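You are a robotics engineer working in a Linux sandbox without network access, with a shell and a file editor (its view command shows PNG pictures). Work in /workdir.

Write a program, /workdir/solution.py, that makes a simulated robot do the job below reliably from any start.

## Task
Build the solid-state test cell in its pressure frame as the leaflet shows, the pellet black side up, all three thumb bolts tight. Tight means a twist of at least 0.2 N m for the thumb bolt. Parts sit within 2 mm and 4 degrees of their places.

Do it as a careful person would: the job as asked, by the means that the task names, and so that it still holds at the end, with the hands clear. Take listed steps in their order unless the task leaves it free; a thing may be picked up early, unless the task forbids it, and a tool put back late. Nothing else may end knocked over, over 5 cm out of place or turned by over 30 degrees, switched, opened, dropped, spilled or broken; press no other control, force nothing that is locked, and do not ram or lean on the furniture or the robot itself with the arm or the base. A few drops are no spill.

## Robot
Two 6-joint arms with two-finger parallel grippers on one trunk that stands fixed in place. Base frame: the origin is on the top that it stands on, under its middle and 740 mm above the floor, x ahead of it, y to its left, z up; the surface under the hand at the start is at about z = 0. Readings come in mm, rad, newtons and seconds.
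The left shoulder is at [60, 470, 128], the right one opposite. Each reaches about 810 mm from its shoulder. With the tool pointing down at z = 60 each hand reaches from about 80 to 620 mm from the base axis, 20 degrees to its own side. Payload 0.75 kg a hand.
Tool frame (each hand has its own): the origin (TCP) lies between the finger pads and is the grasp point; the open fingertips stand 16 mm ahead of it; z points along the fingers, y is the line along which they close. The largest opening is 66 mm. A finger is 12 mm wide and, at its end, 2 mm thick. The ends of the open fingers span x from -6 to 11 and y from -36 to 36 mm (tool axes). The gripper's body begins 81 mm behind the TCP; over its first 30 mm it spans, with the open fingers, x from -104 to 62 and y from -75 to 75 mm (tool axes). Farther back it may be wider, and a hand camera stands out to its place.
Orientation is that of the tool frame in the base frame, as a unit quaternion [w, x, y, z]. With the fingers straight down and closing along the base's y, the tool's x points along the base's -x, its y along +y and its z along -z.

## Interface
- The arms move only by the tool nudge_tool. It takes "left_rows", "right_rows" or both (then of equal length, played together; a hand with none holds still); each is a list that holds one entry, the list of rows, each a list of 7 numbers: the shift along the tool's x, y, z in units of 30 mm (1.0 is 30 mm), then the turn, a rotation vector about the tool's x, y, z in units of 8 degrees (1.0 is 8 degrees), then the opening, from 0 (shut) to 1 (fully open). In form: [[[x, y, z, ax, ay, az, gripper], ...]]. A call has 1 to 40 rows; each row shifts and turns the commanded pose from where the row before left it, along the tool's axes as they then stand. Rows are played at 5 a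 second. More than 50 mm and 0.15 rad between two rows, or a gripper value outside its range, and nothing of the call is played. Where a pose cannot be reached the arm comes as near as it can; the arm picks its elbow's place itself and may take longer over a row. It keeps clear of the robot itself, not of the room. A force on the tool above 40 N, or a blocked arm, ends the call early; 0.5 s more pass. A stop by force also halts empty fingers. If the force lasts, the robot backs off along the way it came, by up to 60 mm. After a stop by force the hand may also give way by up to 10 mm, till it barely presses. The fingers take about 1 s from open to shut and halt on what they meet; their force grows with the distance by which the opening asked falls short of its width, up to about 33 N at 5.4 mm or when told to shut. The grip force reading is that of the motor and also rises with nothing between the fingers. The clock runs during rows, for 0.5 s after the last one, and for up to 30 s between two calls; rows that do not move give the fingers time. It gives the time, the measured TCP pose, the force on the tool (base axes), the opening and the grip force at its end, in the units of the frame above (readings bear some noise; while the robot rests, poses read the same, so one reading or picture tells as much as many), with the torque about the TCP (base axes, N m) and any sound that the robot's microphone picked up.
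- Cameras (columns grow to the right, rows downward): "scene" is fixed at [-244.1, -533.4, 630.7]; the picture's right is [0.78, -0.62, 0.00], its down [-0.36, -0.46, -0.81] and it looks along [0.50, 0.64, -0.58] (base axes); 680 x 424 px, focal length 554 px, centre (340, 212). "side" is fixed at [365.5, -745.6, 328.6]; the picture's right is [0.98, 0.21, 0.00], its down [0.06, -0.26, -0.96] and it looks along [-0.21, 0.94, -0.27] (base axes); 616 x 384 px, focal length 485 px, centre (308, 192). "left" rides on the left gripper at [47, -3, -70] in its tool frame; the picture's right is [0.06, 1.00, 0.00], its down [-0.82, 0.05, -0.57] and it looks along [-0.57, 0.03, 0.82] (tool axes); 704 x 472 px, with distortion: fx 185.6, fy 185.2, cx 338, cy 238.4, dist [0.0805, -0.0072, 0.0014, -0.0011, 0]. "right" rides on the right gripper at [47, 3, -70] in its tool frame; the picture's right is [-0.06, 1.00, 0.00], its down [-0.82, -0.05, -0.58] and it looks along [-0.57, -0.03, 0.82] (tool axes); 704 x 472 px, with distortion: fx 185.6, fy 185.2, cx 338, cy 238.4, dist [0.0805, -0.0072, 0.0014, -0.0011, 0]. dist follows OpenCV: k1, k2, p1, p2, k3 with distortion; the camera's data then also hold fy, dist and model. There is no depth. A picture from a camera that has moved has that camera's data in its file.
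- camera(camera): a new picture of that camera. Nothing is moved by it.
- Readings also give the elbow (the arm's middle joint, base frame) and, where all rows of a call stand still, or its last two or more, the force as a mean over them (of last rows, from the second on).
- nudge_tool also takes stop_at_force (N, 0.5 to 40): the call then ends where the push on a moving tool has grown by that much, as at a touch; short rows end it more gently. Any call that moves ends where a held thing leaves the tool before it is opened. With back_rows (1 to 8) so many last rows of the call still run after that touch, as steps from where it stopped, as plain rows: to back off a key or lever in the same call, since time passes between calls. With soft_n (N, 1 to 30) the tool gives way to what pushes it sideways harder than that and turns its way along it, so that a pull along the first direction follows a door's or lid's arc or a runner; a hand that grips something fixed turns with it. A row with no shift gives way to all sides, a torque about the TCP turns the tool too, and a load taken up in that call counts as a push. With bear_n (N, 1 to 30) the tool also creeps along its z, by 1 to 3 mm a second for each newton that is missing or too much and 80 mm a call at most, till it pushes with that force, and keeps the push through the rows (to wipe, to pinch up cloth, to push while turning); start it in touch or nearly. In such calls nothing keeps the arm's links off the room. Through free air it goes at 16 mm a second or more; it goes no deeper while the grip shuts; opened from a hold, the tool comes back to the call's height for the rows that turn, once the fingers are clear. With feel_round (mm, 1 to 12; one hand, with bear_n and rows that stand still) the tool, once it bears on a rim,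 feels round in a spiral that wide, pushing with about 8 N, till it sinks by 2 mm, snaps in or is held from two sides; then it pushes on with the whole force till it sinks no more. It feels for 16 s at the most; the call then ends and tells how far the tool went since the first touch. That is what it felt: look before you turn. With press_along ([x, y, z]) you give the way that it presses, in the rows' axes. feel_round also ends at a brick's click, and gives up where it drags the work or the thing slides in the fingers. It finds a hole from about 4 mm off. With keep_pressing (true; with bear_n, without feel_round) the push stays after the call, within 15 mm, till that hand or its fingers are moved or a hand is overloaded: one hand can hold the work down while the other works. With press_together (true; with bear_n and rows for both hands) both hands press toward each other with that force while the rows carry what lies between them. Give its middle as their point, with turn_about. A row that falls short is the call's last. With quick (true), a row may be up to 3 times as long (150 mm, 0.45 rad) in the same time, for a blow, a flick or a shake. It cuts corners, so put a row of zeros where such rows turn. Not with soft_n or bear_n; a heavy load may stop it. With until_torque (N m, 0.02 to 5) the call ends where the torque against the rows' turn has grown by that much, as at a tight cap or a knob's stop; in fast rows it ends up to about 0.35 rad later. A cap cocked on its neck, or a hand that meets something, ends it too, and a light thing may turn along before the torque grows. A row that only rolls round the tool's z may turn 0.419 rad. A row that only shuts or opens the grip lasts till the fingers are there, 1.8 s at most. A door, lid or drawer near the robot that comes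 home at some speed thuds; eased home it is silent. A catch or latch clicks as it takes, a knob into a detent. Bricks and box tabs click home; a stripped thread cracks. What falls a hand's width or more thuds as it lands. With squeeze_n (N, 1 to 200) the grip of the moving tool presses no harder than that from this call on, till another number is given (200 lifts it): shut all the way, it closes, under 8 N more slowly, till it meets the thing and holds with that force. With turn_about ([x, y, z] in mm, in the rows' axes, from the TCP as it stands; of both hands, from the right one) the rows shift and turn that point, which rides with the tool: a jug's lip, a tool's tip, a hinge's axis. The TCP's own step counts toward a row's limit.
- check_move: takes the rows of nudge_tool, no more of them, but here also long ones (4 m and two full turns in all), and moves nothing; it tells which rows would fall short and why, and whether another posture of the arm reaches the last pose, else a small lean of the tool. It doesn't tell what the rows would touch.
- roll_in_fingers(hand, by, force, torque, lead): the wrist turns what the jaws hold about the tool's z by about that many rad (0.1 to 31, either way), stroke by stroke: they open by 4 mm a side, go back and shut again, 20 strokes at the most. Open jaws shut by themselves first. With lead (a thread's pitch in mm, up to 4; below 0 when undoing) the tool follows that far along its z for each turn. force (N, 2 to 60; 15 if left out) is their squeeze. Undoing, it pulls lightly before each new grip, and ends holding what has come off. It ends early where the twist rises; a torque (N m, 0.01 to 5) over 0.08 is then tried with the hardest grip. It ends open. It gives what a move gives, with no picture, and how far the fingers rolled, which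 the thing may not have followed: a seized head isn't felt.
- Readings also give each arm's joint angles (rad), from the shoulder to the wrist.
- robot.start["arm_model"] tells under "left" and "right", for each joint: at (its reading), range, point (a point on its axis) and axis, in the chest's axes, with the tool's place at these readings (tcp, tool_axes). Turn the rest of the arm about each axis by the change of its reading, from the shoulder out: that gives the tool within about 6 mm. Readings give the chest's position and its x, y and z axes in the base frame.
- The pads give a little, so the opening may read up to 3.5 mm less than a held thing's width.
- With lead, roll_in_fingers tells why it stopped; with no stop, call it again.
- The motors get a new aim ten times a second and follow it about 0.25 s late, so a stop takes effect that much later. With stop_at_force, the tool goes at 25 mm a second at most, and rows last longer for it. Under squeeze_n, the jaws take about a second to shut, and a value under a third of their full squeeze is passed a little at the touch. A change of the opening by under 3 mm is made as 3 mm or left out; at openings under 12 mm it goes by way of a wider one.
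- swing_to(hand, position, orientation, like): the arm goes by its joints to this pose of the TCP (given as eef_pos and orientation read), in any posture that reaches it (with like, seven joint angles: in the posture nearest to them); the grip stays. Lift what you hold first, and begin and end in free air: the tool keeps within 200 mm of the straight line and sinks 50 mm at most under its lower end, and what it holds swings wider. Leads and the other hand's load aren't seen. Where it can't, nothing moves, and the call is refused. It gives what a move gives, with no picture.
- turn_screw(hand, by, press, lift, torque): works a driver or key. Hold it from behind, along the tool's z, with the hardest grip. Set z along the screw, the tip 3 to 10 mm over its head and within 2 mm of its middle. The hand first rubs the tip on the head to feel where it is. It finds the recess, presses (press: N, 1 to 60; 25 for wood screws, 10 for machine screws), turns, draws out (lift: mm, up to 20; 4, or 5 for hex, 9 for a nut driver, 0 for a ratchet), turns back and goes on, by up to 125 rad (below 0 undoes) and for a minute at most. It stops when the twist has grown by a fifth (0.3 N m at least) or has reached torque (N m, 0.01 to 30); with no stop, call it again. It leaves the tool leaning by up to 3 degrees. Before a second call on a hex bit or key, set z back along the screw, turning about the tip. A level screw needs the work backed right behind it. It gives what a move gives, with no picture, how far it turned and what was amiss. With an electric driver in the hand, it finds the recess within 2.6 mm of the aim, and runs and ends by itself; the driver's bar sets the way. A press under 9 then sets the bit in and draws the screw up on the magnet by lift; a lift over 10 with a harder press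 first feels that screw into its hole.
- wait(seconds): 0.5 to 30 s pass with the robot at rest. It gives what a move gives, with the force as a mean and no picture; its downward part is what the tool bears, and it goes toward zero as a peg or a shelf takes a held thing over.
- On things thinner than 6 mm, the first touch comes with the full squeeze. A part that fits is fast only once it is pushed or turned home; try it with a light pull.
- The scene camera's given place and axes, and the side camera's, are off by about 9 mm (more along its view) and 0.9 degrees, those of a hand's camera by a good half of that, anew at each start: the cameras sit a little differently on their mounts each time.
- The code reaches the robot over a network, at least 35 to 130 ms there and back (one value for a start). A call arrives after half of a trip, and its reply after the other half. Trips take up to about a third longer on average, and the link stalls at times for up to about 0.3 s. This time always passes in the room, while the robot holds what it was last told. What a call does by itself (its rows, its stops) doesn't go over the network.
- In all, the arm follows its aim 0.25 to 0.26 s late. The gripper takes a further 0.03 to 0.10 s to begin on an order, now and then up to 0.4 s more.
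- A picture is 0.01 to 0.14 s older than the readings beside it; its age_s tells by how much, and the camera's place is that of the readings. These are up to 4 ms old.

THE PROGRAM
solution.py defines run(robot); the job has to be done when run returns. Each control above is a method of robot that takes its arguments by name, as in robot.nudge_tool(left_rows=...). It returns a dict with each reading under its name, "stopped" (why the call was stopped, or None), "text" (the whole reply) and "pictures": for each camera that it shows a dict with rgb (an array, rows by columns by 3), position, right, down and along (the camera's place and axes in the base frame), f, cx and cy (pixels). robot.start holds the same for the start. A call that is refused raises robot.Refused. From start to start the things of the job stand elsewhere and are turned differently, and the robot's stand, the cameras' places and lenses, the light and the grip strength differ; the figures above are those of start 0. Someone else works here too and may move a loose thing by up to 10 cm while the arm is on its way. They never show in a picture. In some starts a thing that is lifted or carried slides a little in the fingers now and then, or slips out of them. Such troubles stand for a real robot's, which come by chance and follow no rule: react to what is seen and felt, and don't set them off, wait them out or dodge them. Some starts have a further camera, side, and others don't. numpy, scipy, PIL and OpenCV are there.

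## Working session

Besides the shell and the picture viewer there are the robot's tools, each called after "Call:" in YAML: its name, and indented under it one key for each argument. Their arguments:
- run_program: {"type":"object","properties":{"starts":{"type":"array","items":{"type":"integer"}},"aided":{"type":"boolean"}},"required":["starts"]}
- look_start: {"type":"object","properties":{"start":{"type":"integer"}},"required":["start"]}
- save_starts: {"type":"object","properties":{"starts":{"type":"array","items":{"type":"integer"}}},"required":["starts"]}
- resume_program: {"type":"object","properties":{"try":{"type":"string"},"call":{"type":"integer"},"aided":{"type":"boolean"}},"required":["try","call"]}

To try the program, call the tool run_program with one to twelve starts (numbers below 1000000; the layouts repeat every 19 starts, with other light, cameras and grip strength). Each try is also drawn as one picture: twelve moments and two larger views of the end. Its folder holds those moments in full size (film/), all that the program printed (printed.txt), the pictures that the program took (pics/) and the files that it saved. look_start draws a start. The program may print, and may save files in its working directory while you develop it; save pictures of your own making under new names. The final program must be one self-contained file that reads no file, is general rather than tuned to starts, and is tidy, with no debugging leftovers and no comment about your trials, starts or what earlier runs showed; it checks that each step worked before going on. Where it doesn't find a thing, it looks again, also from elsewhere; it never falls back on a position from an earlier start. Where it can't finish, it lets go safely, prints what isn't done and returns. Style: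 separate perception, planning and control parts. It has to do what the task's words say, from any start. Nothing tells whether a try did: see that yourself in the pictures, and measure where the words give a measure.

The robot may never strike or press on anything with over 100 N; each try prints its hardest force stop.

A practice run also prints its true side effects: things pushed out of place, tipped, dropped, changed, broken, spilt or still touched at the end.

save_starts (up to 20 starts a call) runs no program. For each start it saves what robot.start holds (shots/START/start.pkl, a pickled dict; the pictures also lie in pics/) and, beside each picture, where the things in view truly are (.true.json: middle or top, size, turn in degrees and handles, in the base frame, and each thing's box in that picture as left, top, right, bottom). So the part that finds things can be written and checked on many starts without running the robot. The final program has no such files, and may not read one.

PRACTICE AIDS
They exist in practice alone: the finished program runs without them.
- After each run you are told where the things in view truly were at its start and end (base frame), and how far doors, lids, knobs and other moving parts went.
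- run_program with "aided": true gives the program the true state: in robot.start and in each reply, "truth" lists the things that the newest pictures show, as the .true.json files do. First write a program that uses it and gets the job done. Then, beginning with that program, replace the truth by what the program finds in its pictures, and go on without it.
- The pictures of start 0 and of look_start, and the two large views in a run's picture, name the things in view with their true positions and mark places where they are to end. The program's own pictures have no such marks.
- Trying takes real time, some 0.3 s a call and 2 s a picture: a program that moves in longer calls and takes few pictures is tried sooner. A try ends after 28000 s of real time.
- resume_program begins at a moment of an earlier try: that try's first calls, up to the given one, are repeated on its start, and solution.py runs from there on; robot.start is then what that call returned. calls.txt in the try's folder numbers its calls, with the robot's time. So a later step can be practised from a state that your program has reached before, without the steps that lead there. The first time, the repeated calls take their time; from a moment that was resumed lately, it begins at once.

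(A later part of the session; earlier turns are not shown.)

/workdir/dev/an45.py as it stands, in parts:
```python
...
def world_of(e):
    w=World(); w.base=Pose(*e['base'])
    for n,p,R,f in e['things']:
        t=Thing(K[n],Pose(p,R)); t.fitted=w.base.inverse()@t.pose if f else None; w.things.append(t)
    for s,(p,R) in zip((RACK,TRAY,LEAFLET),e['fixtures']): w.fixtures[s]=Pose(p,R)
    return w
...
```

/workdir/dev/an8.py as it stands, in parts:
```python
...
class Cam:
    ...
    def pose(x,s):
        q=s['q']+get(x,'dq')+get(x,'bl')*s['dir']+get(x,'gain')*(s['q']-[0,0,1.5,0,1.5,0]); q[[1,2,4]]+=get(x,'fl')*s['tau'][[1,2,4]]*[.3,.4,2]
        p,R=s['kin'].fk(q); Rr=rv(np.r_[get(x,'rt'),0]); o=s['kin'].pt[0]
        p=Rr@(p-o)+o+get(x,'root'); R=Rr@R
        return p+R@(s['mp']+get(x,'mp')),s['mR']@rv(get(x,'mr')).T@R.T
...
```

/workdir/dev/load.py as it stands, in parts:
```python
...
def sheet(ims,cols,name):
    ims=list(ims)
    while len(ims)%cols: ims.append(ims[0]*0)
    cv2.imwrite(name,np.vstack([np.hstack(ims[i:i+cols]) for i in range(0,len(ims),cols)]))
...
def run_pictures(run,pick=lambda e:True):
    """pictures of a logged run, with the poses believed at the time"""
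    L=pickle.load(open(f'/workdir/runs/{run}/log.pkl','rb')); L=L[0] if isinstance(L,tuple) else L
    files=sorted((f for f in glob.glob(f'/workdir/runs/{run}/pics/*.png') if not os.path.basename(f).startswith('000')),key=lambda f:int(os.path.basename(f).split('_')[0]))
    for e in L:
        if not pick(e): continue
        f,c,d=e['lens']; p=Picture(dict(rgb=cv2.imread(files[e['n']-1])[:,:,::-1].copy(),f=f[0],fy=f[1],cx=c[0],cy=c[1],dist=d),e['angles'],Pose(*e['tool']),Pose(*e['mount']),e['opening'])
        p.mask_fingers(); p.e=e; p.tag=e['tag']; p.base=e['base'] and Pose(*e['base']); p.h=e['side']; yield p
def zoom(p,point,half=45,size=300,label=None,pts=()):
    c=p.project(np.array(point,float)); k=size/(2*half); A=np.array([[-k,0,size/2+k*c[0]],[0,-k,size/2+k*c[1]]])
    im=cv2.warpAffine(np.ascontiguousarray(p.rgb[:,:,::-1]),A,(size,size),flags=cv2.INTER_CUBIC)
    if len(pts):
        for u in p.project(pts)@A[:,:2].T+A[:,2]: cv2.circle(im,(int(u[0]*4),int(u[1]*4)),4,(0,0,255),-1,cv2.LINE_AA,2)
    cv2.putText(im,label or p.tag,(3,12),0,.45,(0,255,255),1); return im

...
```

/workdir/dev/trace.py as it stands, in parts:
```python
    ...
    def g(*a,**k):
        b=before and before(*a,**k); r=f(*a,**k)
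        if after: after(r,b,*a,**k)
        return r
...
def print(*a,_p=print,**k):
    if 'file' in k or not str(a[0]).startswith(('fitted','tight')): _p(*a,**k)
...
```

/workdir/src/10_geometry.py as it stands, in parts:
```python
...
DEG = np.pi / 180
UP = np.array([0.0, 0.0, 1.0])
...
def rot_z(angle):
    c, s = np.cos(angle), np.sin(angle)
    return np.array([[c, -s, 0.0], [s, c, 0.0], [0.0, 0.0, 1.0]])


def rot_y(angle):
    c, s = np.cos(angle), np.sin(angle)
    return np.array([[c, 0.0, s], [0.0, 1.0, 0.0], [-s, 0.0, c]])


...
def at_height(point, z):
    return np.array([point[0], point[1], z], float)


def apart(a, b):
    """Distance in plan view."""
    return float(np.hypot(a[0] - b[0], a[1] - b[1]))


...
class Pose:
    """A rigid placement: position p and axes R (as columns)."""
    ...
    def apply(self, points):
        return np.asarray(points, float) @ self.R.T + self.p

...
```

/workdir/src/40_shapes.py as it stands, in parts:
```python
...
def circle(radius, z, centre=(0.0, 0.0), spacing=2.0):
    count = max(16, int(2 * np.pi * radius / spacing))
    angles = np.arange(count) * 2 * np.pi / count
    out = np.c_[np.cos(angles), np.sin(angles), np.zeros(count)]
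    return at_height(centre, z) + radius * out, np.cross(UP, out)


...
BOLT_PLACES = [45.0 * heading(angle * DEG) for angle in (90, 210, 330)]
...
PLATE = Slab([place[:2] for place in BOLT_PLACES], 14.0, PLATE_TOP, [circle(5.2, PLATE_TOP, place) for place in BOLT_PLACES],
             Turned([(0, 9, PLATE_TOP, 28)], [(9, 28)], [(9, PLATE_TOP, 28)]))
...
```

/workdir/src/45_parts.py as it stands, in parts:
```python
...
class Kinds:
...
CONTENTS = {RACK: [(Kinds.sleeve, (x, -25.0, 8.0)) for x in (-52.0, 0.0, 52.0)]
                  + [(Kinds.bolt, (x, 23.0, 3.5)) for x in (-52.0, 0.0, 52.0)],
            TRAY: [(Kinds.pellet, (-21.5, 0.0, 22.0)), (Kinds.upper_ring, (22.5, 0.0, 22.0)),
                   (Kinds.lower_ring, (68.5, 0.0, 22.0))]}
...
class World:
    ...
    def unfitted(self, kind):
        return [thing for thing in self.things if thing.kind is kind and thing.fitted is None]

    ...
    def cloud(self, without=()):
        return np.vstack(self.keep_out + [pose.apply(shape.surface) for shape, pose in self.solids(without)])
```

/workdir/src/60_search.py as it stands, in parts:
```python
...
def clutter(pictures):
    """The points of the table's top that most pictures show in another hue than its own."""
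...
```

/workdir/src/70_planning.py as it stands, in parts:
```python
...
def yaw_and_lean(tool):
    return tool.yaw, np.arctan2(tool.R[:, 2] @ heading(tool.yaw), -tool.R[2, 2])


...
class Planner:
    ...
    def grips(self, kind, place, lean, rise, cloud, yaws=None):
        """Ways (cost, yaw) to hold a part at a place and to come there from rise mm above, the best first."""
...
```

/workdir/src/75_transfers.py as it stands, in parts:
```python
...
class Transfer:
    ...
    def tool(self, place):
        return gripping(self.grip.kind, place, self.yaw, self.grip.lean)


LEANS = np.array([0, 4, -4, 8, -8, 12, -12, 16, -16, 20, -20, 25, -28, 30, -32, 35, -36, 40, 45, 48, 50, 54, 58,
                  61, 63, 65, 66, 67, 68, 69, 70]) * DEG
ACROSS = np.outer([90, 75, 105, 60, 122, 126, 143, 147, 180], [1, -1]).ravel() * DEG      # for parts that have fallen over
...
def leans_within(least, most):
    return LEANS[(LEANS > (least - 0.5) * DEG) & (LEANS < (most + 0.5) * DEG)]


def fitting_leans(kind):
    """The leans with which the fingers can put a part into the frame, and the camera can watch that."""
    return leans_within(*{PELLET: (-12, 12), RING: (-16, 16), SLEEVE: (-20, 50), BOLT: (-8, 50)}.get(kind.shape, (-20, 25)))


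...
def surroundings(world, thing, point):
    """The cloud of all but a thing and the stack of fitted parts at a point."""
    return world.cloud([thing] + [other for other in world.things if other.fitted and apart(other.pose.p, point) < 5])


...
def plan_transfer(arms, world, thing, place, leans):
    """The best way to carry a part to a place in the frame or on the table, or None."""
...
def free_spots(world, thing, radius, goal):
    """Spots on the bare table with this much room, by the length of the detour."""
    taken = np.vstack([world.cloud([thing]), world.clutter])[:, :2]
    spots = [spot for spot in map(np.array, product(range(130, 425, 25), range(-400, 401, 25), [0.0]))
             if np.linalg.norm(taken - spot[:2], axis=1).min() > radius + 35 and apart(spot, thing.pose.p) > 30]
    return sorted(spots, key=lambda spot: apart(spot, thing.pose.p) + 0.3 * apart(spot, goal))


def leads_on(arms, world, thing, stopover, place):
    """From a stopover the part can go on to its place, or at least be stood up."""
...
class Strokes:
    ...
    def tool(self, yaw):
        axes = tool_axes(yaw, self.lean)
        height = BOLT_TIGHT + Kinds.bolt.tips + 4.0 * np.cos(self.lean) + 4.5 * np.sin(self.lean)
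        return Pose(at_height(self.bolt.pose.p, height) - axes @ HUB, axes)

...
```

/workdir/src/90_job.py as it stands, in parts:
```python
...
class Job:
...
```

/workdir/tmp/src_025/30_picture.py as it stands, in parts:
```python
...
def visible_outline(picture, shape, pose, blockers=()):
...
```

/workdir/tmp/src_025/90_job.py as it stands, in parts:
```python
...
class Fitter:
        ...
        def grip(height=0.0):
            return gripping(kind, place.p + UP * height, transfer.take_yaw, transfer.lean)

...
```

```bash
cd /workdir && cat src/60_search.py; sed -n 1,166p src/30_picture.py
```

```text
# =====================================================================
# Perception: searching the table
# =====================================================================

TABLE = (np.array([-170.0, -640.0]), np.array([640.0, 640.0]))


def around(point, reach):
    return point[:2] - reach, point[:2] + reach


class Chart:
    """The edges that pictures show at one height, merged into a plan view, as vectors of twice their angle."""

    CELL = 2.0

    def __init__(self, pictures, height, region):
        self.corner = region[0]
        xs, ys = (np.arange(low, high, self.CELL) for low, high in zip(*region))
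        grid = np.stack(np.meshgrid(xs, ys, [height], indexing="ij"), axis=-1)[:, :, 0]
        edges, weights = np.zeros(grid.shape[:2] + (2,), np.float32), np.zeros(grid.shape[:2], np.float32)
        for picture in pictures:
            pixels, sight = picture.project(grid), picture.camera.p - grid
            steepness = sight[..., 2] / np.linalg.norm(sight, axis=-1)
            weight = (picture.shows(pixels) * (steepness > 0.45) * steepness ** 3).astype(np.float32)
            weight = cv2.erode(weight, np.ones((3, 3), np.uint8))
            plan = cv2.remap(cv2.GaussianBlur(picture.colours, (0, 0), 0.7), pixels.astype(np.float32), None, cv2.INTER_LINEAR)
            gx, gy = (cv2.Sobel(plan, -1, *order) / (4 * plan[:, :, :1] + 320) for order in ((0, 1), (1, 0)))
            double = np.dstack([(gx * gx - gy * gy).sum(axis=2), 2 * (gx * gy).sum(axis=2)])
            strength = np.sqrt(np.linalg.norm(double, axis=2))
            edges += unit(double) * (np.minimum(strength / 0.12, 1.0) * weight)[..., None]
            weights += weight
        self.edges = edges / np.maximum(weights, 0.15)[..., None]

    def places(self, curves, period):
        """The poses at which a flat outline, which repeats with this turn, lies best on the edges."""
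        points, tangents = curves
        half = int(np.linalg.norm(points[:, :2], axis=1).max() / self.CELL) + 2
        padded = np.pad(self.edges, ((half, half), (half, half), (0, 0)))
        yaws = np.arange(0.0, period, 1.5 / half) if period else np.zeros(1)
        best, best_yaw = np.full(self.edges.shape[:2], -1.0), np.zeros(self.edges.shape[:2])
        for yaw in yaws:
            cells = np.round((points @ rot_z(yaw).T)[:, :2] / self.CELL).astype(int) + half
            double = 2 * (np.arctan2(tangents[:, 1], tangents[:, 0]) + yaw) + np.pi
            stamp = np.zeros((2 * half + 1, 2 * half + 1, 2), np.float32)
            np.add.at(stamp, tuple(cells.T), np.c_[np.cos(double), np.sin(double)] / len(points))
            score = cv2.matchTemplate(padded, stamp, cv2.TM_CCORR)
            best_yaw[score > best], best = yaw, np.maximum(best, score)
        peaks = np.argwhere((best == cv2.dilate(best, np.ones((9, 9), np.uint8))) & (best > 0.12))
        kept = []
        for cell in sorted(map(tuple, peaks), key=lambda cell: -best[cell])[:600]:
            if len(kept) < 50 and all(apart(cell, other) > 0.4 * half for other in kept):
                kept.append(cell)
        return [Pose(at_height(self.corner + self.CELL * np.array(cell), 0.0), rot_z(best_yaw[cell])) for cell in kept]


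def best_views(pictures, shape, pose, count, blockers=()):
    """The pictures that show most of a shape, largest."""
    def worth(picture):
        points, _ = visible_outline(picture, shape, pose, blockers)
        share = len(points) / len(shape.outline(pose.local(picture.camera.p))[0])
        sight = picture.camera.p - pose.p
        return (share > 0.4) * share ** 2 * sight[2] / (sight @ sight)

    rated = sorted(((worth(picture), i) for i, picture in enumerate(pictures)), reverse=True)
    return [pictures[i] for value, i in rated[:count] if value > 0]


def examine(pictures, shape, pose, turn=0.001, slack=4.0, blockers=()):
    """Fits a shape that rests near a pose, in several pictures at once."""
    fits = [fit_pose(picture, shape, pose, [slack, slack, 1.0, 0.003, 0.003, turn], slack, blockers, tries=1)
            for picture in pictures]
    if not fits:
        return Fit(pose)
    changes, supports = np.array([pose.change_to(fit.pose) for fit in fits]), np.array([fit.support for fit in fits])
    change = np.average(changes, axis=0, weights=supports ** 3 + 1e-6) * [1, 1, 0, 0, 0, 1]
    agreed = supports * np.exp(-(np.linalg.norm(changes[:, :2] - change[:2], axis=1) / 6.0) ** 2)
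    return Fit(pose.varied(change), float(np.sort(agreed)[-2:].mean()), max(fit.points for fit in fits))


@lru_cache(maxsize=40)
def table_colour(picture):
    grid = np.stack(np.meshgrid(np.arange(-60.0, 420, 12), np.arange(-400.0, 400, 12), [0.0]), axis=-1).reshape(-1, 3)
    pixels = picture.project(grid)
    colours = picture.rgb[tuple(pixels[picture.shows(pixels)][:, ::-1].round().astype(int).T)] + 1.0
    if len(colours) < 20:
        return np.array([115.0, 130.0, 105.0])
    greenness = colours[:, 1] / colours[:, [0, 2]].max(axis=1) * (colours[:, 1] > 45)
    return np.median(colours[greenness >= np.median(greenness)], axis=0)


def tints(picture, points):
    """Lightness, redness and yellowness at each point, beside those of the table; and which points show."""
    pixels = picture.project(points)
    shown = picture.shows(pixels)
    columns, rows = (pixels * shown[:, None]).round().astype(int).T
    r, g, b = np.log((picture.rgb[rows, columns] + 8.0) / (table_colour(picture) + 8.0)).T
    return np.c_[(r + g + b) / 3, r - g, (r + g) / 2 - b], shown


def tint(pictures, points):
    found = [np.median(values[shown], axis=0) for values, shown in (tints(p, points) for p in pictures) if shown.any()]
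    return np.median(found, axis=0) if found else np.full(3, 9.0)


def clutter(pictures):
    """The points of the table's top that most pictures show in another hue than its own."""
    grid = np.array(list(product(np.arange(60.0, 500, 12), np.arange(-480.0, 481, 12), [0.0])))
    votes = np.zeros(len(grid))
    for picture in pictures:
        values, shown = tints(picture, grid)
        odd = (np.abs(values[:, 1:]) > [0.09, 0.16]).any(axis=1)
        votes += shown * unit(picture.camera.p - grid)[:, 2] ** 4 * np.where(odd, 1.0, -1.0)
    return grid[votes > 0]


class Look:
    """How a shape shows from above: its edge at one height, and the tint, with its spread, at some points."""

    def __init__(self, shape, level, period, probe, usual, spread):
        self.shape, self.level, self.period = shape, level, period
        self.probe, self.usual, self.spread = probe[0], np.array(usual), np.array(spread)
        self.edge = tuple(part[np.abs(shape.edges[0][:, 2] - level) < 1.0] for part in shape.edges)

    def likeness(self, pictures, pose):
        probe, spread = (self.shape.core, 1.5 * self.spread) if pose.fallen else (self.probe, self.spread)
        excess = np.abs(tint(pictures, pose.apply(probe)) - self.usual) / spread - 0.6
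        return float(np.exp(-np.square(np.maximum(excess, 0.0)).sum()))


LOOKS = {look.shape: look for look in (
    Look(BASE, BASE_TOP, 90 * DEG, circle(30, BASE_TOP), (0.0, 0.1, -0.1), (3.0, 0.15, 0.25)),
    Look(LEAFLET, 4.0, 180 * DEG, segment((30, -190, 56), (30, 190, 56)), (0.3, 0.12, -0.04), (0.6, 0.1, 0.15)),
    Look(RACK, 27.0, 180 * DEG, segment((-70, 0, 27), (70, 0, 27)), (-0.08, -0.02, -0.29), (0.4, 0.1, 0.15)),
    Look(TRAY, 14.0, 180 * DEG, segment((-85, 19, 14), (85, 19, 14)), (-0.03, -0.02, -0.29), (0.4, 0.1, 0.15)),
    Look(PLATE, PLATE_TOP, 120 * DEG, circle(24, PLATE_TOP), (-0.05, -0.14, -0.58), (0.5, 0.2, 0.3)),
    Look(CUP, 14.0, 0.0, circle(10, 11), (0.55, 0.1, -0.08), (0.4, 0.1, 0.15)),
    Look(CAP, 14.0, 0.0, circle(12, 14), (-0.55, 0.11, -0.11), (0.6, 0.1, 0.15)),
    Look(BODY, 38.0, 0.0, circle(13.4, 38), (0.17, 0.21, 0.22), (0.4, 0.1, 0.2)),
    Look(BRASS_PISTON, 23.5, 0.0, circle(9, 24), (-0.2, 0.3, 1.0), (1.0, 0.25, 0.6)),
    Look(JACKET, 24.0, 0.0, circle(8, 22), (-0.7, 0.02, -0.02), (0.8, 0.12, 0.18)),
    Look(STEEL_PISTON, 12.0, 0.0, circle(12, 12), (0.0, 0.09, -0.1), (1.0, 0.1, 0.16)),
    Look(RING, 3.2, 0.0, circle(9, 4), (0.0, 0.8, 0.5), (0.9, 0.28, 0.5)),
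    Look(PELLET, 6.2, 0.0, circle(3, 6), (-0.65, 0.13, -0.08), (0.6, 0.15, 0.2)),
    Look(SLEEVE, 91.0, 0.0, circle(5.2, 91), (0.5, 0.12, -0.05), (0.5, 0.12, 0.18)),
    Look(BOLT, 119.0, 0.0, circle(8, 119), (0.0, 0.09, -0.1), (1.2, 0.12, 0.2)))}


def recognise(pictures, shape, pose, solids, slack=4.0):
    """Examines a shape near a pose, by its outline and its colour."""
    look = LOOKS[shape]
    blockers = [(other, place) for other, place in solids if apart(place.p, pose.p) < other.radius + 100]
    views = best_views(pictures, shape, pose, 3, blockers)
    fit = examine(views, shape, pose, 0.05 if look.period or pose.fallen else 0.001, slack, blockers)
    fit.support *= look.likeness(views, fit.pose)
    return fit


def floor_under(point, solids):
    return max([place.p[2] + shape.height for shape, place in solids
                if shape.distance(place.local(point)[None, :2])[0] < 4.0], default=0.0)


def search(pictures, shape, region, solids, floor=0.0):
    """The best sighting of a shape that stands upright on the table, or on a known solid of this height."""
    look = LOOKS[shape]
    free = [pose.shifted(UP * floor) for pose in Chart(pictures, floor + look.level, region).places(look.edge, look.period)
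            if abs(floor_under(pose.p, solids) - floor) < 0.6]
    return best_of(recognise(pictures, shape, pose, solids) for pose in free[:6])


def search_fallen(pictures, shape, region, solids, floor):
    """The best sighting of a round part that lies on its side or on its head."""
    poses = []
    for rest in shape.rests:
        middle = rest.apply(UP * shape.height / 2)
        points, tangents = shape.outline(rest.local(middle + 1000.0 * UP))
        edge = rest.apply(points) - middle, tangents @ rest.R.T
        places = Chart(pictures, floor + middle[2], region).places(edge, 360 * DEG)
        poses += [place.shifted(UP * floor) @ rest for place in places if abs(floor_under(place.p, solids) - floor) < 0.6][:6]
    return best_of(recognise(pictures, shape, pose, solids) for pose in poses)


def best_of(fits):
    return max(fits, key=lambda fit: fit.support, default=Fit(None))


def orient(pictures, pose, period, marks):
    """Of the turns that leave an outline the same, the one at which its marks (shape, place on it) show."""
    def worth(turned):
        places = [(shape, turned @ Pose(place)) for shape, place in marks]
        return sum(examine(best_views(pictures, *mark, 3), *mark, slack=2.5).support for mark in places)

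    return max((Pose(pose.p, pose.R @ rot_z(turn)) for turn in np.arange(0.0, 2 * np.pi - 0.01, period)), key=worth)


def search_leaflet(pictures, solids):
    """The foot of the leaflet is a long bright edge; its sides tell where along that line it stands."""
    look, fits = LOOKS[LEAFLET], []
    for foot in Chart(pictures, look.level, TABLE).places(look.edge, look.period)[:20]:
        foot = Pose(foot.p, foot.R @ rot_z(np.pi if foot.R[:, 0] @ foot.p < 0 else 0.0))
        if len(fits) < 9 and look.likeness(best_views(pictures, LEAFLET, foot, 3), foot) > 0.5:
            fits += [recognise(pictures, LEAFLET, foot @ Pose([0, along, 0]), solids, 25.0) for along in (0, -45, 45)]
    return best_of(fits)


def spot_base(pictures):
    """Sightings (picture, fit) of the base that agree, in pictures whose poses may be some degrees off."""
    found = []
    for picture in pictures:
        chart = Chart([picture], BASE_TOP, around(picture.camera.p, 280.0))
        for pose in chart.places(joined([BASE.edges, RECESS.edges]), 90 * DEG)[:2]:
            fit = fit_pose(picture, BASE, pose, [15.0] * 3 + [0.06] * 3, 8.0, tries=2)
            recess = fit_pose(picture, RECESS, fit.pose, [0.8] * 3 + [0.001] * 3)
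            if fit.support > 0.75 and fit.points > 90 and recess.support > 0.6 and fit.pose.tilt < 12 * DEG:
                found.append((picture, fit))
    groups = [[(picture, fit) for picture, fit in found if apart(fit.pose.p, other.pose.p) < 70] for _, other in found]
    group = max(groups, key=lambda group: sum(fit.support ** 4 * fit.points for _, fit in group), default=[])
    for _, fit in group:
        turn = fit.pose.yaw - group[0][1].pose.yaw
        fit.pose = Pose(fit.pose.p, fit.pose.R @ rot_z(wrap(turn, 90 * DEG) - turn))
    return group


def tool_doubt(tool, spreads):
    """Covariance of a pose, from spreads along and about the axes of a tool."""
    turn = np.kron(np.eye(2), tool.R)
    return turn @ np.diag(np.square(spreads)) @ turn.T


def see_loose(picture, thing, place, world, search, height_doubt):
    """Fits a part that rests near a place."""
    shape, slack = thing.kind.shape, max(3.0, 0.7 * search)
    doubt = [slack, slack, height_doubt, 0.001, 0.001, 0.08 if shape is PLATE or place.fallen else 0.001]
    return fit_pose(picture, shape, place, doubt, search, world.blockers(place.p, [thing]))


def pivoted(tool, pose, angle):
    """A held part's pose after it has swung between the pads."""
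    pivot, turn = tool.apply(PINCH), rotation(tool.R[:, 1] * angle)
    return Pose(pivot + turn @ (pose.p - pivot), turn @ pose.R)


def see_held(picture, hold, world):
    """Fits the part in the fingers, which may have slid or pivoted between the pads."""
    shape, expected = hold.kind.shape, picture.tool @ hold.pose
    blockers, spin = world.blockers(expected.p, [hold.thing]), 0.02 if shape is PLATE else 0.012
    fit = fit_pose(picture, shape, expected, tool_doubt(picture.tool, [1.0, 0.8, 0.7, 0.012, 0.012, spin]), 3.0, blockers)
    if fit.support < hold.support - 0.12:
        slide = 0.4 if hold.kind.thin else 3.0
        doubt = tool_doubt(picture.tool, [slide, 1.0, slide, 0.02, 0.08, spin])
        starts = [pivoted(picture.tool, expected.shifted(-UP * sunk * slide), angle)
                  for sunk in (0.0, 2.0, 4.0) for angle in (0.0, -0.1, 0.1)]
        slid = best_of(fit_pose(picture, shape, start, doubt, 2.0 * slide, blockers) for start in starts)
        fit = slid if slid.support > fit.support + 0.1 else fit
    return fit


def shows_ring(picture, pose):
    return LOOKS[RING].likeness([picture], pose) > 0.5


def shows_pellet(picture, top):
    """The bore ends in plain black at this point. Empty, it shows its brown wall or the bright piston."""
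    sight = top - picture.camera.p
    beyond = np.clip(22.0 * np.hypot(sight[0], sight[1]) / -sight[2] - 1.5, 0.0, 4.2)
    lightness, _, yellowness = tint([picture], circle(1.0, top[2], top + beyond * unit(at_height(sight, 0.0)))[0])
    rim = circle(13.4, Kinds.body.seat + BODY.height, top)[0]
    return lightness < tint([picture], rim)[0] - 0.95 and yellowness < 0.025


def shank_contrast(picture, bolt, angles):
    """How much a held bolt's shank stands out from what lies beside it, where its end would be at these swings."""
    poses = [pivoted(picture.tool, picture.tool @ bolt, angle) for angle in angles]
    ends = picture.project(np.array([pose.apply(2.7 * unit(pose.local(picture.camera.p) * [1, 1, 0])) for pose in poses]))
    pose = picture.tool @ bolt
    tip, further, beside = picture.project(np.array([pose.p, pose.apply(15.0 * UP), pose.p + 3.0 * picture.tool.R[:, 1]]))
    along, half = unit(tip - further), np.linalg.norm(beside - tip)
    sides = np.r_[-half - 3, -half - 2, np.linspace(-0.7, 0.7, 7) * half, half + 2, half + 3]
    grid = tip + ((ends - tip) @ along)[:, None, None] * along + sides[:, None] * along[::-1] * [1, -1]
    strip = cv2.remap(picture.colours, grid.astype(np.float32), None, cv2.INTER_LINEAR)
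    left = strip[:, :2].mean(axis=1, keepdims=True)
    inside, across = strip[:, 2:-2] - left, strip[:, -2:].mean(axis=1, keepdims=True) - left
    share = np.clip((inside * across).sum(axis=2, keepdims=True) / (np.square(across).sum(axis=2, keepdims=True) + 1e-6), 0, 1)
    contrast = np.sqrt(np.square(inside - share * across).sum(axis=2).mean(axis=1))
    return np.minimum(contrast / (0.5 * strip[:, :, 0].mean(axis=1) + 40), 0.25)


def see_bolt_tip(pictures, bolt):
    """A held bolt's pose in the tool's frame, swung so that it ends where the pictures show its tip."""
    angles, ramp = np.arange(-11.0, 11.1, 0.25) * DEG, np.linspace(0.3, 1.0, 12)
    contrast = np.mean([shank_contrast(picture, bolt, angles) for picture in pictures], axis=0)
    drop = np.correlate(contrast, np.r_[ramp, 0.0, -ramp[::-1]], "valid") / ramp.sum()
    angles = angles[len(ramp):-len(ramp)]
    best = np.argmax(drop * np.exp(-(angles / (10 * DEG)) ** 2))
    return pivoted(Pose(CENTRE), bolt, angles[best]) if drop[best] > 0.06 else bolt


def in_front(picture, world, point, hold, without):
    """What may hide things near a point, the held part included."""
    if hold is None:
        return world.blockers(point, without)
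    return world.blockers(point, without + [hold.thing]) + [(hold.kind.shape, picture.tool @ hold.pose)]


def see_base(picture, world, hold=None):
    """The base as it lies in this picture, or None where it is hidden. Raises Missing where it has gone."""
    blockers = in_front(picture, world, world.base.p, hold, [BASE])
    doubt = reading_doubt(picture, world.base.p, 1.5, 0.003) + np.diag(np.square([0, 0, 0, 0, 0, 0.01]))
    fit = fit_pose(picture, BASE, world.base, doubt, 4.0, blockers)
    if fit.points > 30 and fit.support < 0.6:
        fit = fit_pose(picture, BASE, world.base, doubt + np.diag(np.square([8, 8, 0, 0, 0, 0.08])), 15.0, blockers)
    if fit.points > 60 and fit.support < 0.4:
        raise Missing(BASE)
    return fit.pose if fit.points > 30 and fit.support > 0.6 else None


@lru_cache
def joint_shape(first, second=None):
    return first.shape if second is None else first.shape.under(second.shape, second.seat - first.seat)


def see_fitted(picture, things, expected, world, hold, slack):
    """Fits a part that sits in the frame, or two that sit in one another."""
    shape = joint_shape(*(thing.kind for thing in things))
    doubt = [slack, slack, 0.3 * slack, 0.003 * slack, 0.003 * slack, 0.015 if shape is PLATE else 0.001]
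    return fit_pose(picture, shape, expected, doubt, 1.0 + slack, in_front(picture, world, expected.p, hold, things))


# =====================================================================
# Perception: pictures and the fitting of outlines
# =====================================================================

EDGE_COLOURS = np.array([[0.333, 0.333, 0.333], [-1.6, 1.6, 0.0], [0.6, 0.6, -1.2]], np.float32)

# Corners of the finger on the +y side, from its pad's plane, in tool axes.
FINGER_HULL = np.array([[-1.8, 0.0, 16.0], [7.3, 0.0, 16.0], [8.0, 1.3, 16.0], [-22.0, 5.5, -42.0], [22.0, 5.5, -42.0],
                        [-22.0, 30.0, -42.0], [22.0, 30.0, -42.0], [-22.0, 7.0, -66.0], [22.0, 7.0, -66.0],
                        [-22.0, 30.0, -66.0], [22.0, 30.0, -66.0]])


def camera_pose(data):
    axes = np.array([data["right"], data["down"], data["along"]], float).T
    return Pose(data["position"], Rotation.from_matrix(axes).as_matrix())


class Picture:
    """A hand camera's picture, with the best known pose of the tool and of the camera on it."""

    def __init__(self, data, angles, tool, mount, opening):
        self.rgb = data["rgb"]
        self.size = np.array(self.rgb.shape[1::-1])
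        self.focal = np.array([data["f"], data["fy"]], float)
        self.centre = np.array([data["cx"], data["cy"]], float)
        self.distortion = np.array(data["dist"], float)
        self.angles, self.tool, self.mount, self.opening = angles, tool, mount, opening
        self.masked = np.zeros(self.rgb.shape[:2], np.uint8)

    @property
    @lru_cache(maxsize=5)
    def colours(self):
        """Lightness and two colour differences, smoothed against the grain."""
        colours = cv2.transform(self.rgb.astype(np.float32), EDGE_COLOURS)
        return cv2.merge([cv2.GaussianBlur(plane, (0, 0), blur) for plane, blur in zip(cv2.split(colours), (0.5, 0.9, 0.9))])

    @property
    def camera(self):
        return self.tool @ self.mount

    def pixels(self, local):
        """Pixels of points given in the camera's axes; far outside for points out of view."""
        flat = local[..., :2] / np.maximum(local[..., 2:], 1e-3)
        x, y = flat[..., :1], flat[..., 1:]
        r2 = np.minimum(x * x + y * y, 6.0)
        k1, k2, p1, p2, _ = self.distortion
        skew = np.concatenate([2 * p1 * x * y + p2 * (r2 + 2 * x * x), p1 * (r2 + 2 * y * y) + 2 * p2 * x * y], -1)
        bent = flat * (1 + k1 * r2 + k2 * r2 * r2) + np.where(r2 < 6.0, skew, 0.0)
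        return np.clip(bent * self.focal + self.centre, -5000, 5000)

    def project(self, points):
        return self.pixels(self.camera.local(points))

    def mask_fingers(self):
        self.masked[:] = 0
        for side in (1, -1):
            corners = (FINGER_HULL + [0, self.opening / 2, 0]) * [1, side, 1]
            share = np.linspace(0, 1, 7)[:, None, None, None]
            local = self.mount.local((corners[:, None] * share + corners[None] * (1 - share)).reshape(-1, 3))
            outline = self.pixels(local[local[:, 2] > 5]).astype(np.int32)
            cv2.fillConvexPoly(self.masked, cv2.convexHull(outline), 1)
        self.masked = cv2.dilate(self.masked, np.ones((5, 5), np.uint8))

    def shows(self, pixels):
        inside = np.all((pixels > 3) & (pixels < self.size - 4), axis=-1)
        index = np.where(inside[..., None], pixels + 0.5, 0).astype(int)
        return inside & (self.masked[index[..., 1], index[..., 0]] == 0)

    def normals(self, points, tangents):
        pixels = self.project(points)
        return pixels, unit(self.project(points + 0.1 * tangents) - pixels)[..., ::-1] * [1, -1]

    def nearest_edges(self, pixels, normals, reach):
        """For each pixel, the offset along its normal to a strong edge nearby, and that edge's worth."""
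        steps = np.arange(-reach - 1, reach + 1.01, 0.5)
        line = pixels[:, None] + steps[None, :, None] * normals[:, None]
        profile = sum(cv2.remap(self.colours, (line + side * normals[:, None, ::-1] * [1, -1]).astype(np.float32),
                                None, cv2.INTER_CUBIC, borderMode=cv2.BORDER_REPLICATE) for side in (-1, 0, 1)) / 3
        slope = np.linalg.norm(profile[:, 2:] - profile[:, :-2], axis=2)
        slope /= 0.5 * profile[:, :, 0].mean(axis=1, keepdims=True) + 40
        before, here, after = slope[:, :-2], slope[:, 1:-1], slope[:, 2:]
        offsets = steps[2:-2] + np.clip(0.25 * (before - after) / np.minimum(before - 2 * here + after, -1e-9), -1, 1)
        strength = np.where((here >= before) & (here > after), here, 0.0)
        best = (np.minimum(strength, 0.3) * np.exp(-(offsets / reach) ** 2)).argmax(axis=1)
        rows = np.arange(len(best))
        return offsets[rows, best], np.clip((strength[rows, best] - 0.03) / 0.08, 0, 1)

    def best_shifts(self, pixels, normals, reach, count=1):
        """The pixel shifts at which an outline lies best on the picture's edges."""
        low = np.maximum(pixels.min(axis=0).astype(int) - reach - 6, 0)
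        high = np.minimum(pixels.max(axis=0).astype(int) + reach + 7, self.size)
        window = np.s_[low[1]:high[1], low[0]:high[0]]
        soft = cv2.GaussianBlur(self.colours[window], (0, 0), 0.9)
        scale = (self.masked[window] == 0)[:, :, None] / (4 * soft[:, :, :1] + 320)
        gx, gy = cv2.Sobel(soft, -1, 1, 0) * scale, cv2.Sobel(soft, -1, 0, 1) * scale
        xx, xy, yy = (np.pad((a * b).sum(axis=2), reach + 1) for a, b in ((gx, gx), (gx, gy), (gy, gy)))
        score = np.zeros((2 * reach + 1, 2 * reach + 1), np.float32)
        for (u, v), (nx, ny) in zip(np.round(pixels).astype(int) - low + 1, normals):
            near = np.s_[v:v + 2 * reach + 1, u:u + 2 * reach + 1]
            across = np.abs(nx * nx * xx[near] + 2 * nx * ny * xy[near] + ny * ny * yy[near])
            along = np.abs(xx[near] + yy[near] - across)
            score += np.clip(np.sqrt(across) - np.sqrt(along), -0.02, 0.07)
        rows, columns = np.nonzero(score == cv2.dilate(score, np.ones((5, 5), np.uint8)))
        order = np.argsort(-score[rows, columns])[:count]
        return np.c_[columns[order], rows[order]] - reach


class Fit:
    """A pose found in a picture. support: the share of the expected outline that lies on edges."""

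    def __init__(self, pose, support=0.0, points=0, information=None):
        self.pose, self.support, self.points, self.information = pose, support, points, information


def visible_outline(picture, shape, pose, blockers=()):
    eye = picture.camera.p
    points, tangents = shape.outline(pose.local(eye))
    points, tangents = pose.apply(points), tangents @ pose.R.T
    seen = picture.shows(picture.project(points))
    for other, place in blockers:
        seen &= ~other.hides(place.local(points), place.local(eye), -1.0)
    return points[seen], tangents[seen]


def refine_pose(picture, shape, start, expected, doubt, blockers, reaches):
    """Draws an outline onto the nearby edges. doubt: covariance of the pose about the expected one."""
    pose, prior = start, np.linalg.inv(doubt)
    for reach in reaches:
        points, tangents = visible_outline(picture, shape, pose, blockers)
        if len(points) < 8:
            return Fit(pose)
        pixels, normals = picture.normals(points, tangents)
        offsets, worth = picture.nearest_edges(pixels, normals, reach)
        edges, own = pixels + normals * offsets[:, None], pose.local(points)
        slopes = np.stack([((picture.project(points + 0.1 * axis) - pixels) * normals).sum(axis=1) / 0.1
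                           for axis in np.eye(3)], axis=1)
        jacobian = np.c_[slopes, np.cross(points - pose.p, slopes)]
        for round_ in range(4):
            errors = ((picture.project(pose.apply(own)) - edges) * normals).sum(axis=1)
            weights = worth / (1 + (errors / max(0.8, 0.6 * reach * 0.7 ** round_)) ** 2) ** 2 / 0.6 ** 2
            information = jacobian.T @ (jacobian * weights[:, None])
            pull = jacobian.T @ (weights * errors) + prior @ expected.change_to(pose)
            pose = pose.varied(-np.linalg.solve(information + prior, pull))
    agreed = float((worth * np.exp(-(errors / 0.9) ** 4)).sum())
    return Fit(pose, agreed / len(points), len(points), information)


def fit_pose(picture, shape, expected, doubt, search=0.0, blockers=(), tries=3):
    """Finds a shape within about search mm of where it is expected."""
    doubt = np.diag(np.square(doubt)) if np.ndim(doubt) == 1 else doubt
    points, tangents = visible_outline(picture, shape, expected, blockers)
    if len(points) < 8:
        return Fit(expected)
    if not search:
        return refine_pose(picture, shape, expected, expected, doubt, blockers, (3, 2, 2))
    pixels, normals = picture.normals(points, tangents)
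    middle = points.mean(axis=0)
    slopes = np.array([picture.project(middle + axis) - picture.project(middle) for axis in np.eye(3)]).T
    spread = doubt[:3, :3] @ slopes.T @ np.linalg.inv(slopes @ doubt[:3, :3] @ slopes.T + 1e-3 * np.eye(2))
    reach = int(np.clip(search * np.abs(slopes).max(), 3, 60))
    shifts = list(picture.best_shifts(pixels, normals, reach, tries)) + [np.zeros(2)] * (tries > 2)
    fits = [refine_pose(picture, shape, expected.shifted(spread @ shift), expected, doubt, blockers,
                        (6, 4, 3, 2, 2) if shape.radius > 40 else (3, 2, 2)) for shift in shifts]
    return max(fits, key=lambda fit: fit.support * min(1.0, fit.points / (0.7 * len(points))))
```

```bash
cd /workdir && cat > dev/zl.py <<'EOF'
# zl.py RUN half kindname n... : loose part's believed outline in the pictures
exec(open('/workdir/dev/an45.py').read().split("if __name__")[0])
run,half,name=sys.argv[1],int(sys.argv[2]),sys.argv[3]; ns=list(map(int,sys.argv[4:])); ims=[]
for p in run_pictures(run,lambda e:e['n'] in ns):
    w=world_of(p.e); th=min([t for t in w.things if name in t.kind.name and t.fitted is None],key=lambda t:np.linalg.norm(t.pose.apply(UP*t.kind.shape.height/2)-p.tool.p))
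    pts,_=visible_outline(p,th.kind.shape,th.pose,[])
    ims.append(zoom(p,th.pose.apply(UP*th.kind.shape.height/2),half,400,'%d %s'%(p.e['n'],p.tag),pts[::2]))
    print(p.e['n'],p.tool.p,np.array(yaw_and_lean(p.tool))/DEG,p.angles)
sheet(ims,min(3,len(ims)),'/workdir/tmp/z.png')
EOF
python3 dev/zl.py 026_start1 110 brass 49 50 54 55 59 60
```

```text
49 [171.83 149.37  46.55] [-94.02  53.63] [-0.93 -0.    2.64 -1.98  0.6   2.54]
50 [170.53 146.4   17.64] [-93.87  54.  ] [-0.94  0.14  2.65 -2.17  0.68  2.76]
54 [174.67 147.62  46.31] [-124.01   54.04] [-0.76  0.18  2.37 -1.27  0.96  2.39]
55 [173.51 145.07  18.06] [-123.81   54.01] [-0.77  0.28  2.38 -1.36  0.93  2.51]
59 [171.49 149.49  47.15] [-93.93  53.86] [-0.93 -0.    2.64 -1.99  0.61  2.55]
60 [171.68 146.87  18.94] [-93.82  53.93] [-0.94  0.13  2.65 -2.16  0.68  2.75]
```

View /workdir/tmp/z.png

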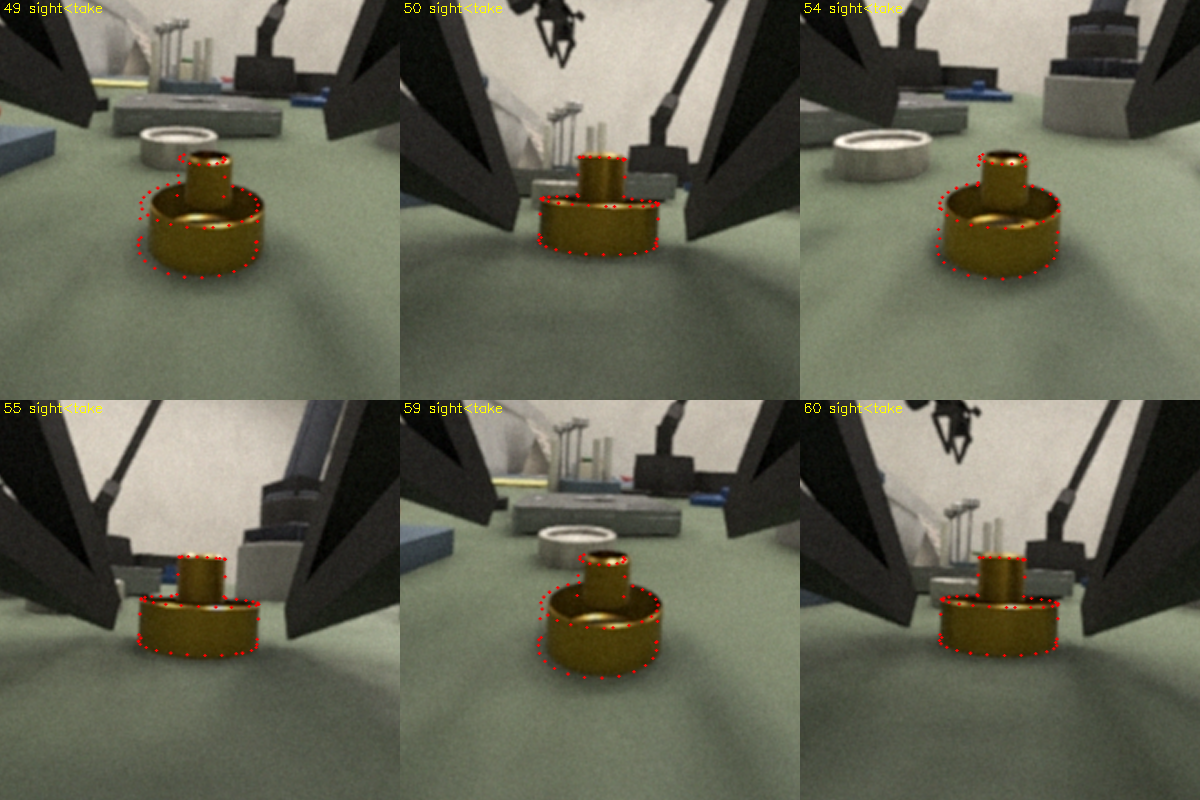

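```bash
cd /workdir && cat > dev/replay.py <<'EOF'
# job_at(run, n): a Job with the world and calibration of a logged moment
exec(open('/workdir/dev/an45.py').read().split("if __name__")[0]); import time
def job_at(run,n=-1):
    L,M=pickle.load(open(f'/workdir/runs/{run}/log.pkl','rb')); e=L[n-1 if n>0 else n]; s=int(run.split('start')[1])
    class R: start=pickle.load(open(f'/workdir/shots/{s if s<38 else s%19}/start.pkl','rb'))
    j=Job(R); w=j.world; o=world_of(e); w.base,w.things,w.fixtures=o.base,o.things,o.fixtures
    for h,c in CONTENTS.items():
        for t in w.things:
            if any(t.kind is k and np.linalg.norm(t.pose.p-w.fixtures[h].apply(np.array(p)))<12 for k,p in c): t.holder=h
    for a in j.arms: a.calibration.values[:]=[m for m in M if m[1]==a.side][-1][11]
    return j
EOF
cat > dev/an50.py <<'EOF'
exec(open('/workdir/dev/replay.py').read())
j=job_at('026_start4'); w=j.world; part=w.unfitted(Kinds.plate)[0]; print(part.pose.p,part.pose.yaw/DEG)
w.clutter=clutter(list(run_pictures('026_start4',lambda e:14<e['n']<37)))
place=w.base@Pose(UP*101)
print('can take',[(round(l/DEG),a.side) for l in LEANS for a in j.arms if a.planner.grips(part.kind,part.pose,l,35,surroundings(w,part,part.pose.p))])
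sp=free_spots(w,part,PLATE.radius,place.p); print(len(sp),sp[:10])
for s in sp[:10]:
    st=Pose(s,rot_z(part.pose.yaw)); print(s,leads_on(j.arms,w,part,st,place),plan_transfer(j.arms,w,part,st,leans_within(-20,70)) is not None)
t=plan_transfer(j.arms,w,part,place,leans_within(-36,50)); print(t and t.grip.lean/DEG)
j=job_at('026_start7'); w=j.world; part=min(w.unfitted(Kinds.bolt),key=lambda t:apart(t.pose.p,[434,-228]))
part.pose=Pose([423.04,-492.93,2.99],rot_z(88.85*DEG)@rot_y(84.76*DEG)); part.holder=None
print('can take',[(round(l/DEG),a.side,round(g[1]/DEG)) for l in np.r_[LEANS,ACROSS] for a in j.arms for g in a.planner.grips(part.kind,part.pose,l,35,surroundings(w,part,part.pose.p))])
for b in BOLT_PLACES:
  place=w.base@Pose(at_height(b,14.3))
  print('put',[(round(l/DEG),a.side) for l in fitting_leans(part.kind) for a in j.arms if a.planner.grips(part.kind,place,l,118,surroundings(w,part,place.p))])
EOF
python3 dev/an50.py
```

```text
[ -30.41 -186.26    0.  ] 11.457521152379648
can take [(54, 'right'), (58, 'right'), (61, 'right'), (63, 'right'), (65, 'right')]
7 [array([330., 325.,   0.]), array([305., 350.,   0.]), array([330., 350.,   0.]), array([305., 375.,   0.]), array([355., 350.,   0.]), array([330., 375.,   0.]), array([305., 400.,   0.])]
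[330. 325.   0.] True False
[305. 350.   0.] True False
[330. 350.   0.] True False
[305. 375.   0.] True False
[355. 350.   0.] True False
[330. 375.   0.] True False
[305. 400.   0.] True False
None
can take [(54, 'right', 89), (58, 'right', 89), (61, 'right', 89), (63, 'right', 89), (65, 'right', 89), (66, 'right', 89), (67, 'right', 89), (68, 'right', 89), (69, 'right', 89), (70, 'right', 89), (90, 'right', 89), (-90, 'right', 269), (75, 'right', 89), (-75, 'right', 269), (105, 'right', 89), (-105, 'right', 269), (60, 'right', 89), (-60, 'right', 269), (122, 'right', 89), (-122, 'right', 269), (126, 'right', 89), (-126, 'right', 269), (143, 'right', 89)]
put [(0, 'left'), (4, 'left'), (-4, 'left'), (8, 'left'), (-8, 'left'), (12, 'left'), (16, 'left'), (20, 'left'), (20, 'right'), (25, 'left'), (25, 'right'), (30, 'left'), (30, 'right'), (35, 'left'), (35, 'right'), (40, 'left'), (40, 'right'), (45, 'left'), (45, 'right'), (48, 'left'), (48, 'right'), (50, 'left'), (50, 'right')]
put [(0, 'right'), (4, 'right'), (-4, 'right'), (8, 'left'), (8, 'right'), (-8, 'left'), (-8, 'right'), (12, 'left'), (12, 'right'), (16, 'left'), (16, 'right'), (20, 'left'), (20, 'right'), (25, 'left'), (25, 'right'), (30, 'left'), (30, 'right'), (35, 'left'), (35, 'right'), (40, 'left'), (40, 'right'), (45, 'left'), (45, 'right'), (48, 'left'), (48, 'right'), (50, 'left'), (50, 'right')]
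put [(-8, 'left'), (12, 'left'), (16, 'left'), (16, 'right'), (20, 'left'), (20, 'right'), (25, 'left'), (25, 'right'), (30, 'left'), (30, 'right'), (35, 'left'), (35, 'right'), (40, 'left'), (40, 'right'), (45, 'left'), (45, 'right'), (48, 'left'), (48, 'right'), (50, 'left'), (50, 'right')]
```

```bash
cd /workdir && cat > dev/an51.py <<'EOF'
exec(open('/workdir/dev/replay.py').read())
j=job_at('026_start7'); w=j.world; part=min(w.unfitted(Kinds.bolt),key=lambda t:apart(t.pose.p,[434,-228]))
w.clutter=clutter(list(run_pictures('026_start7',lambda e:14<e['n']<37)))
part.pose=Pose([423.04,-492.93,2.99],rot_z(88.85*DEG)@rot_y(84.76*DEG)); part.holder=None
place=w.base@Pose(at_height(BOLT_PLACES[0],14.3))
sp=free_spots(w,part,59.5,place.p); print(len(sp),np.array(sp)[:,:2].tolist())
def draw(w,sp,name):
    im=np.full((760,1100,3),255,np.uint8); f=lambda p:(int(550-p[1]),int(600-p[0]))
    for p in w.cloud(): cv2.circle(im,f(p),1,(0,0,0),-1)
    for p in w.clutter: cv2.circle(im,f(p),3,(0,0,255),-1)
    for p in sp: cv2.circle(im,f(p),4,(0,200,0),-1)
    return cv2.resize(im,None,fx=.6,fy=.6,interpolation=cv2.INTER_AREA)
a=draw(w,sp,'')
j=job_at('026_start4'); w=j.world; part=w.unfitted(Kinds.plate)[0]
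w.clutter=clutter(list(run_pictures('026_start4',lambda e:14<e['n']<37)))
b=draw(w,free_spots(w,part,59,place.p),'')
cv2.imwrite('tmp/z.png',np.hstack([a,b]))
EOF
python3 dev/an51.py
```

```text
Traceback (most recent call last):
  File "/workdir/dev/an51.py", line 6, in <module>
    sp=free_spots(w,part,59.5,place.p); print(len(sp),np.array(sp)[:,:2].tolist())
                                                      ~~~~~~~~~~~~^^^^^^
IndexError: too many indices for array: array is 1-dimensional, but 2 were indexed
```

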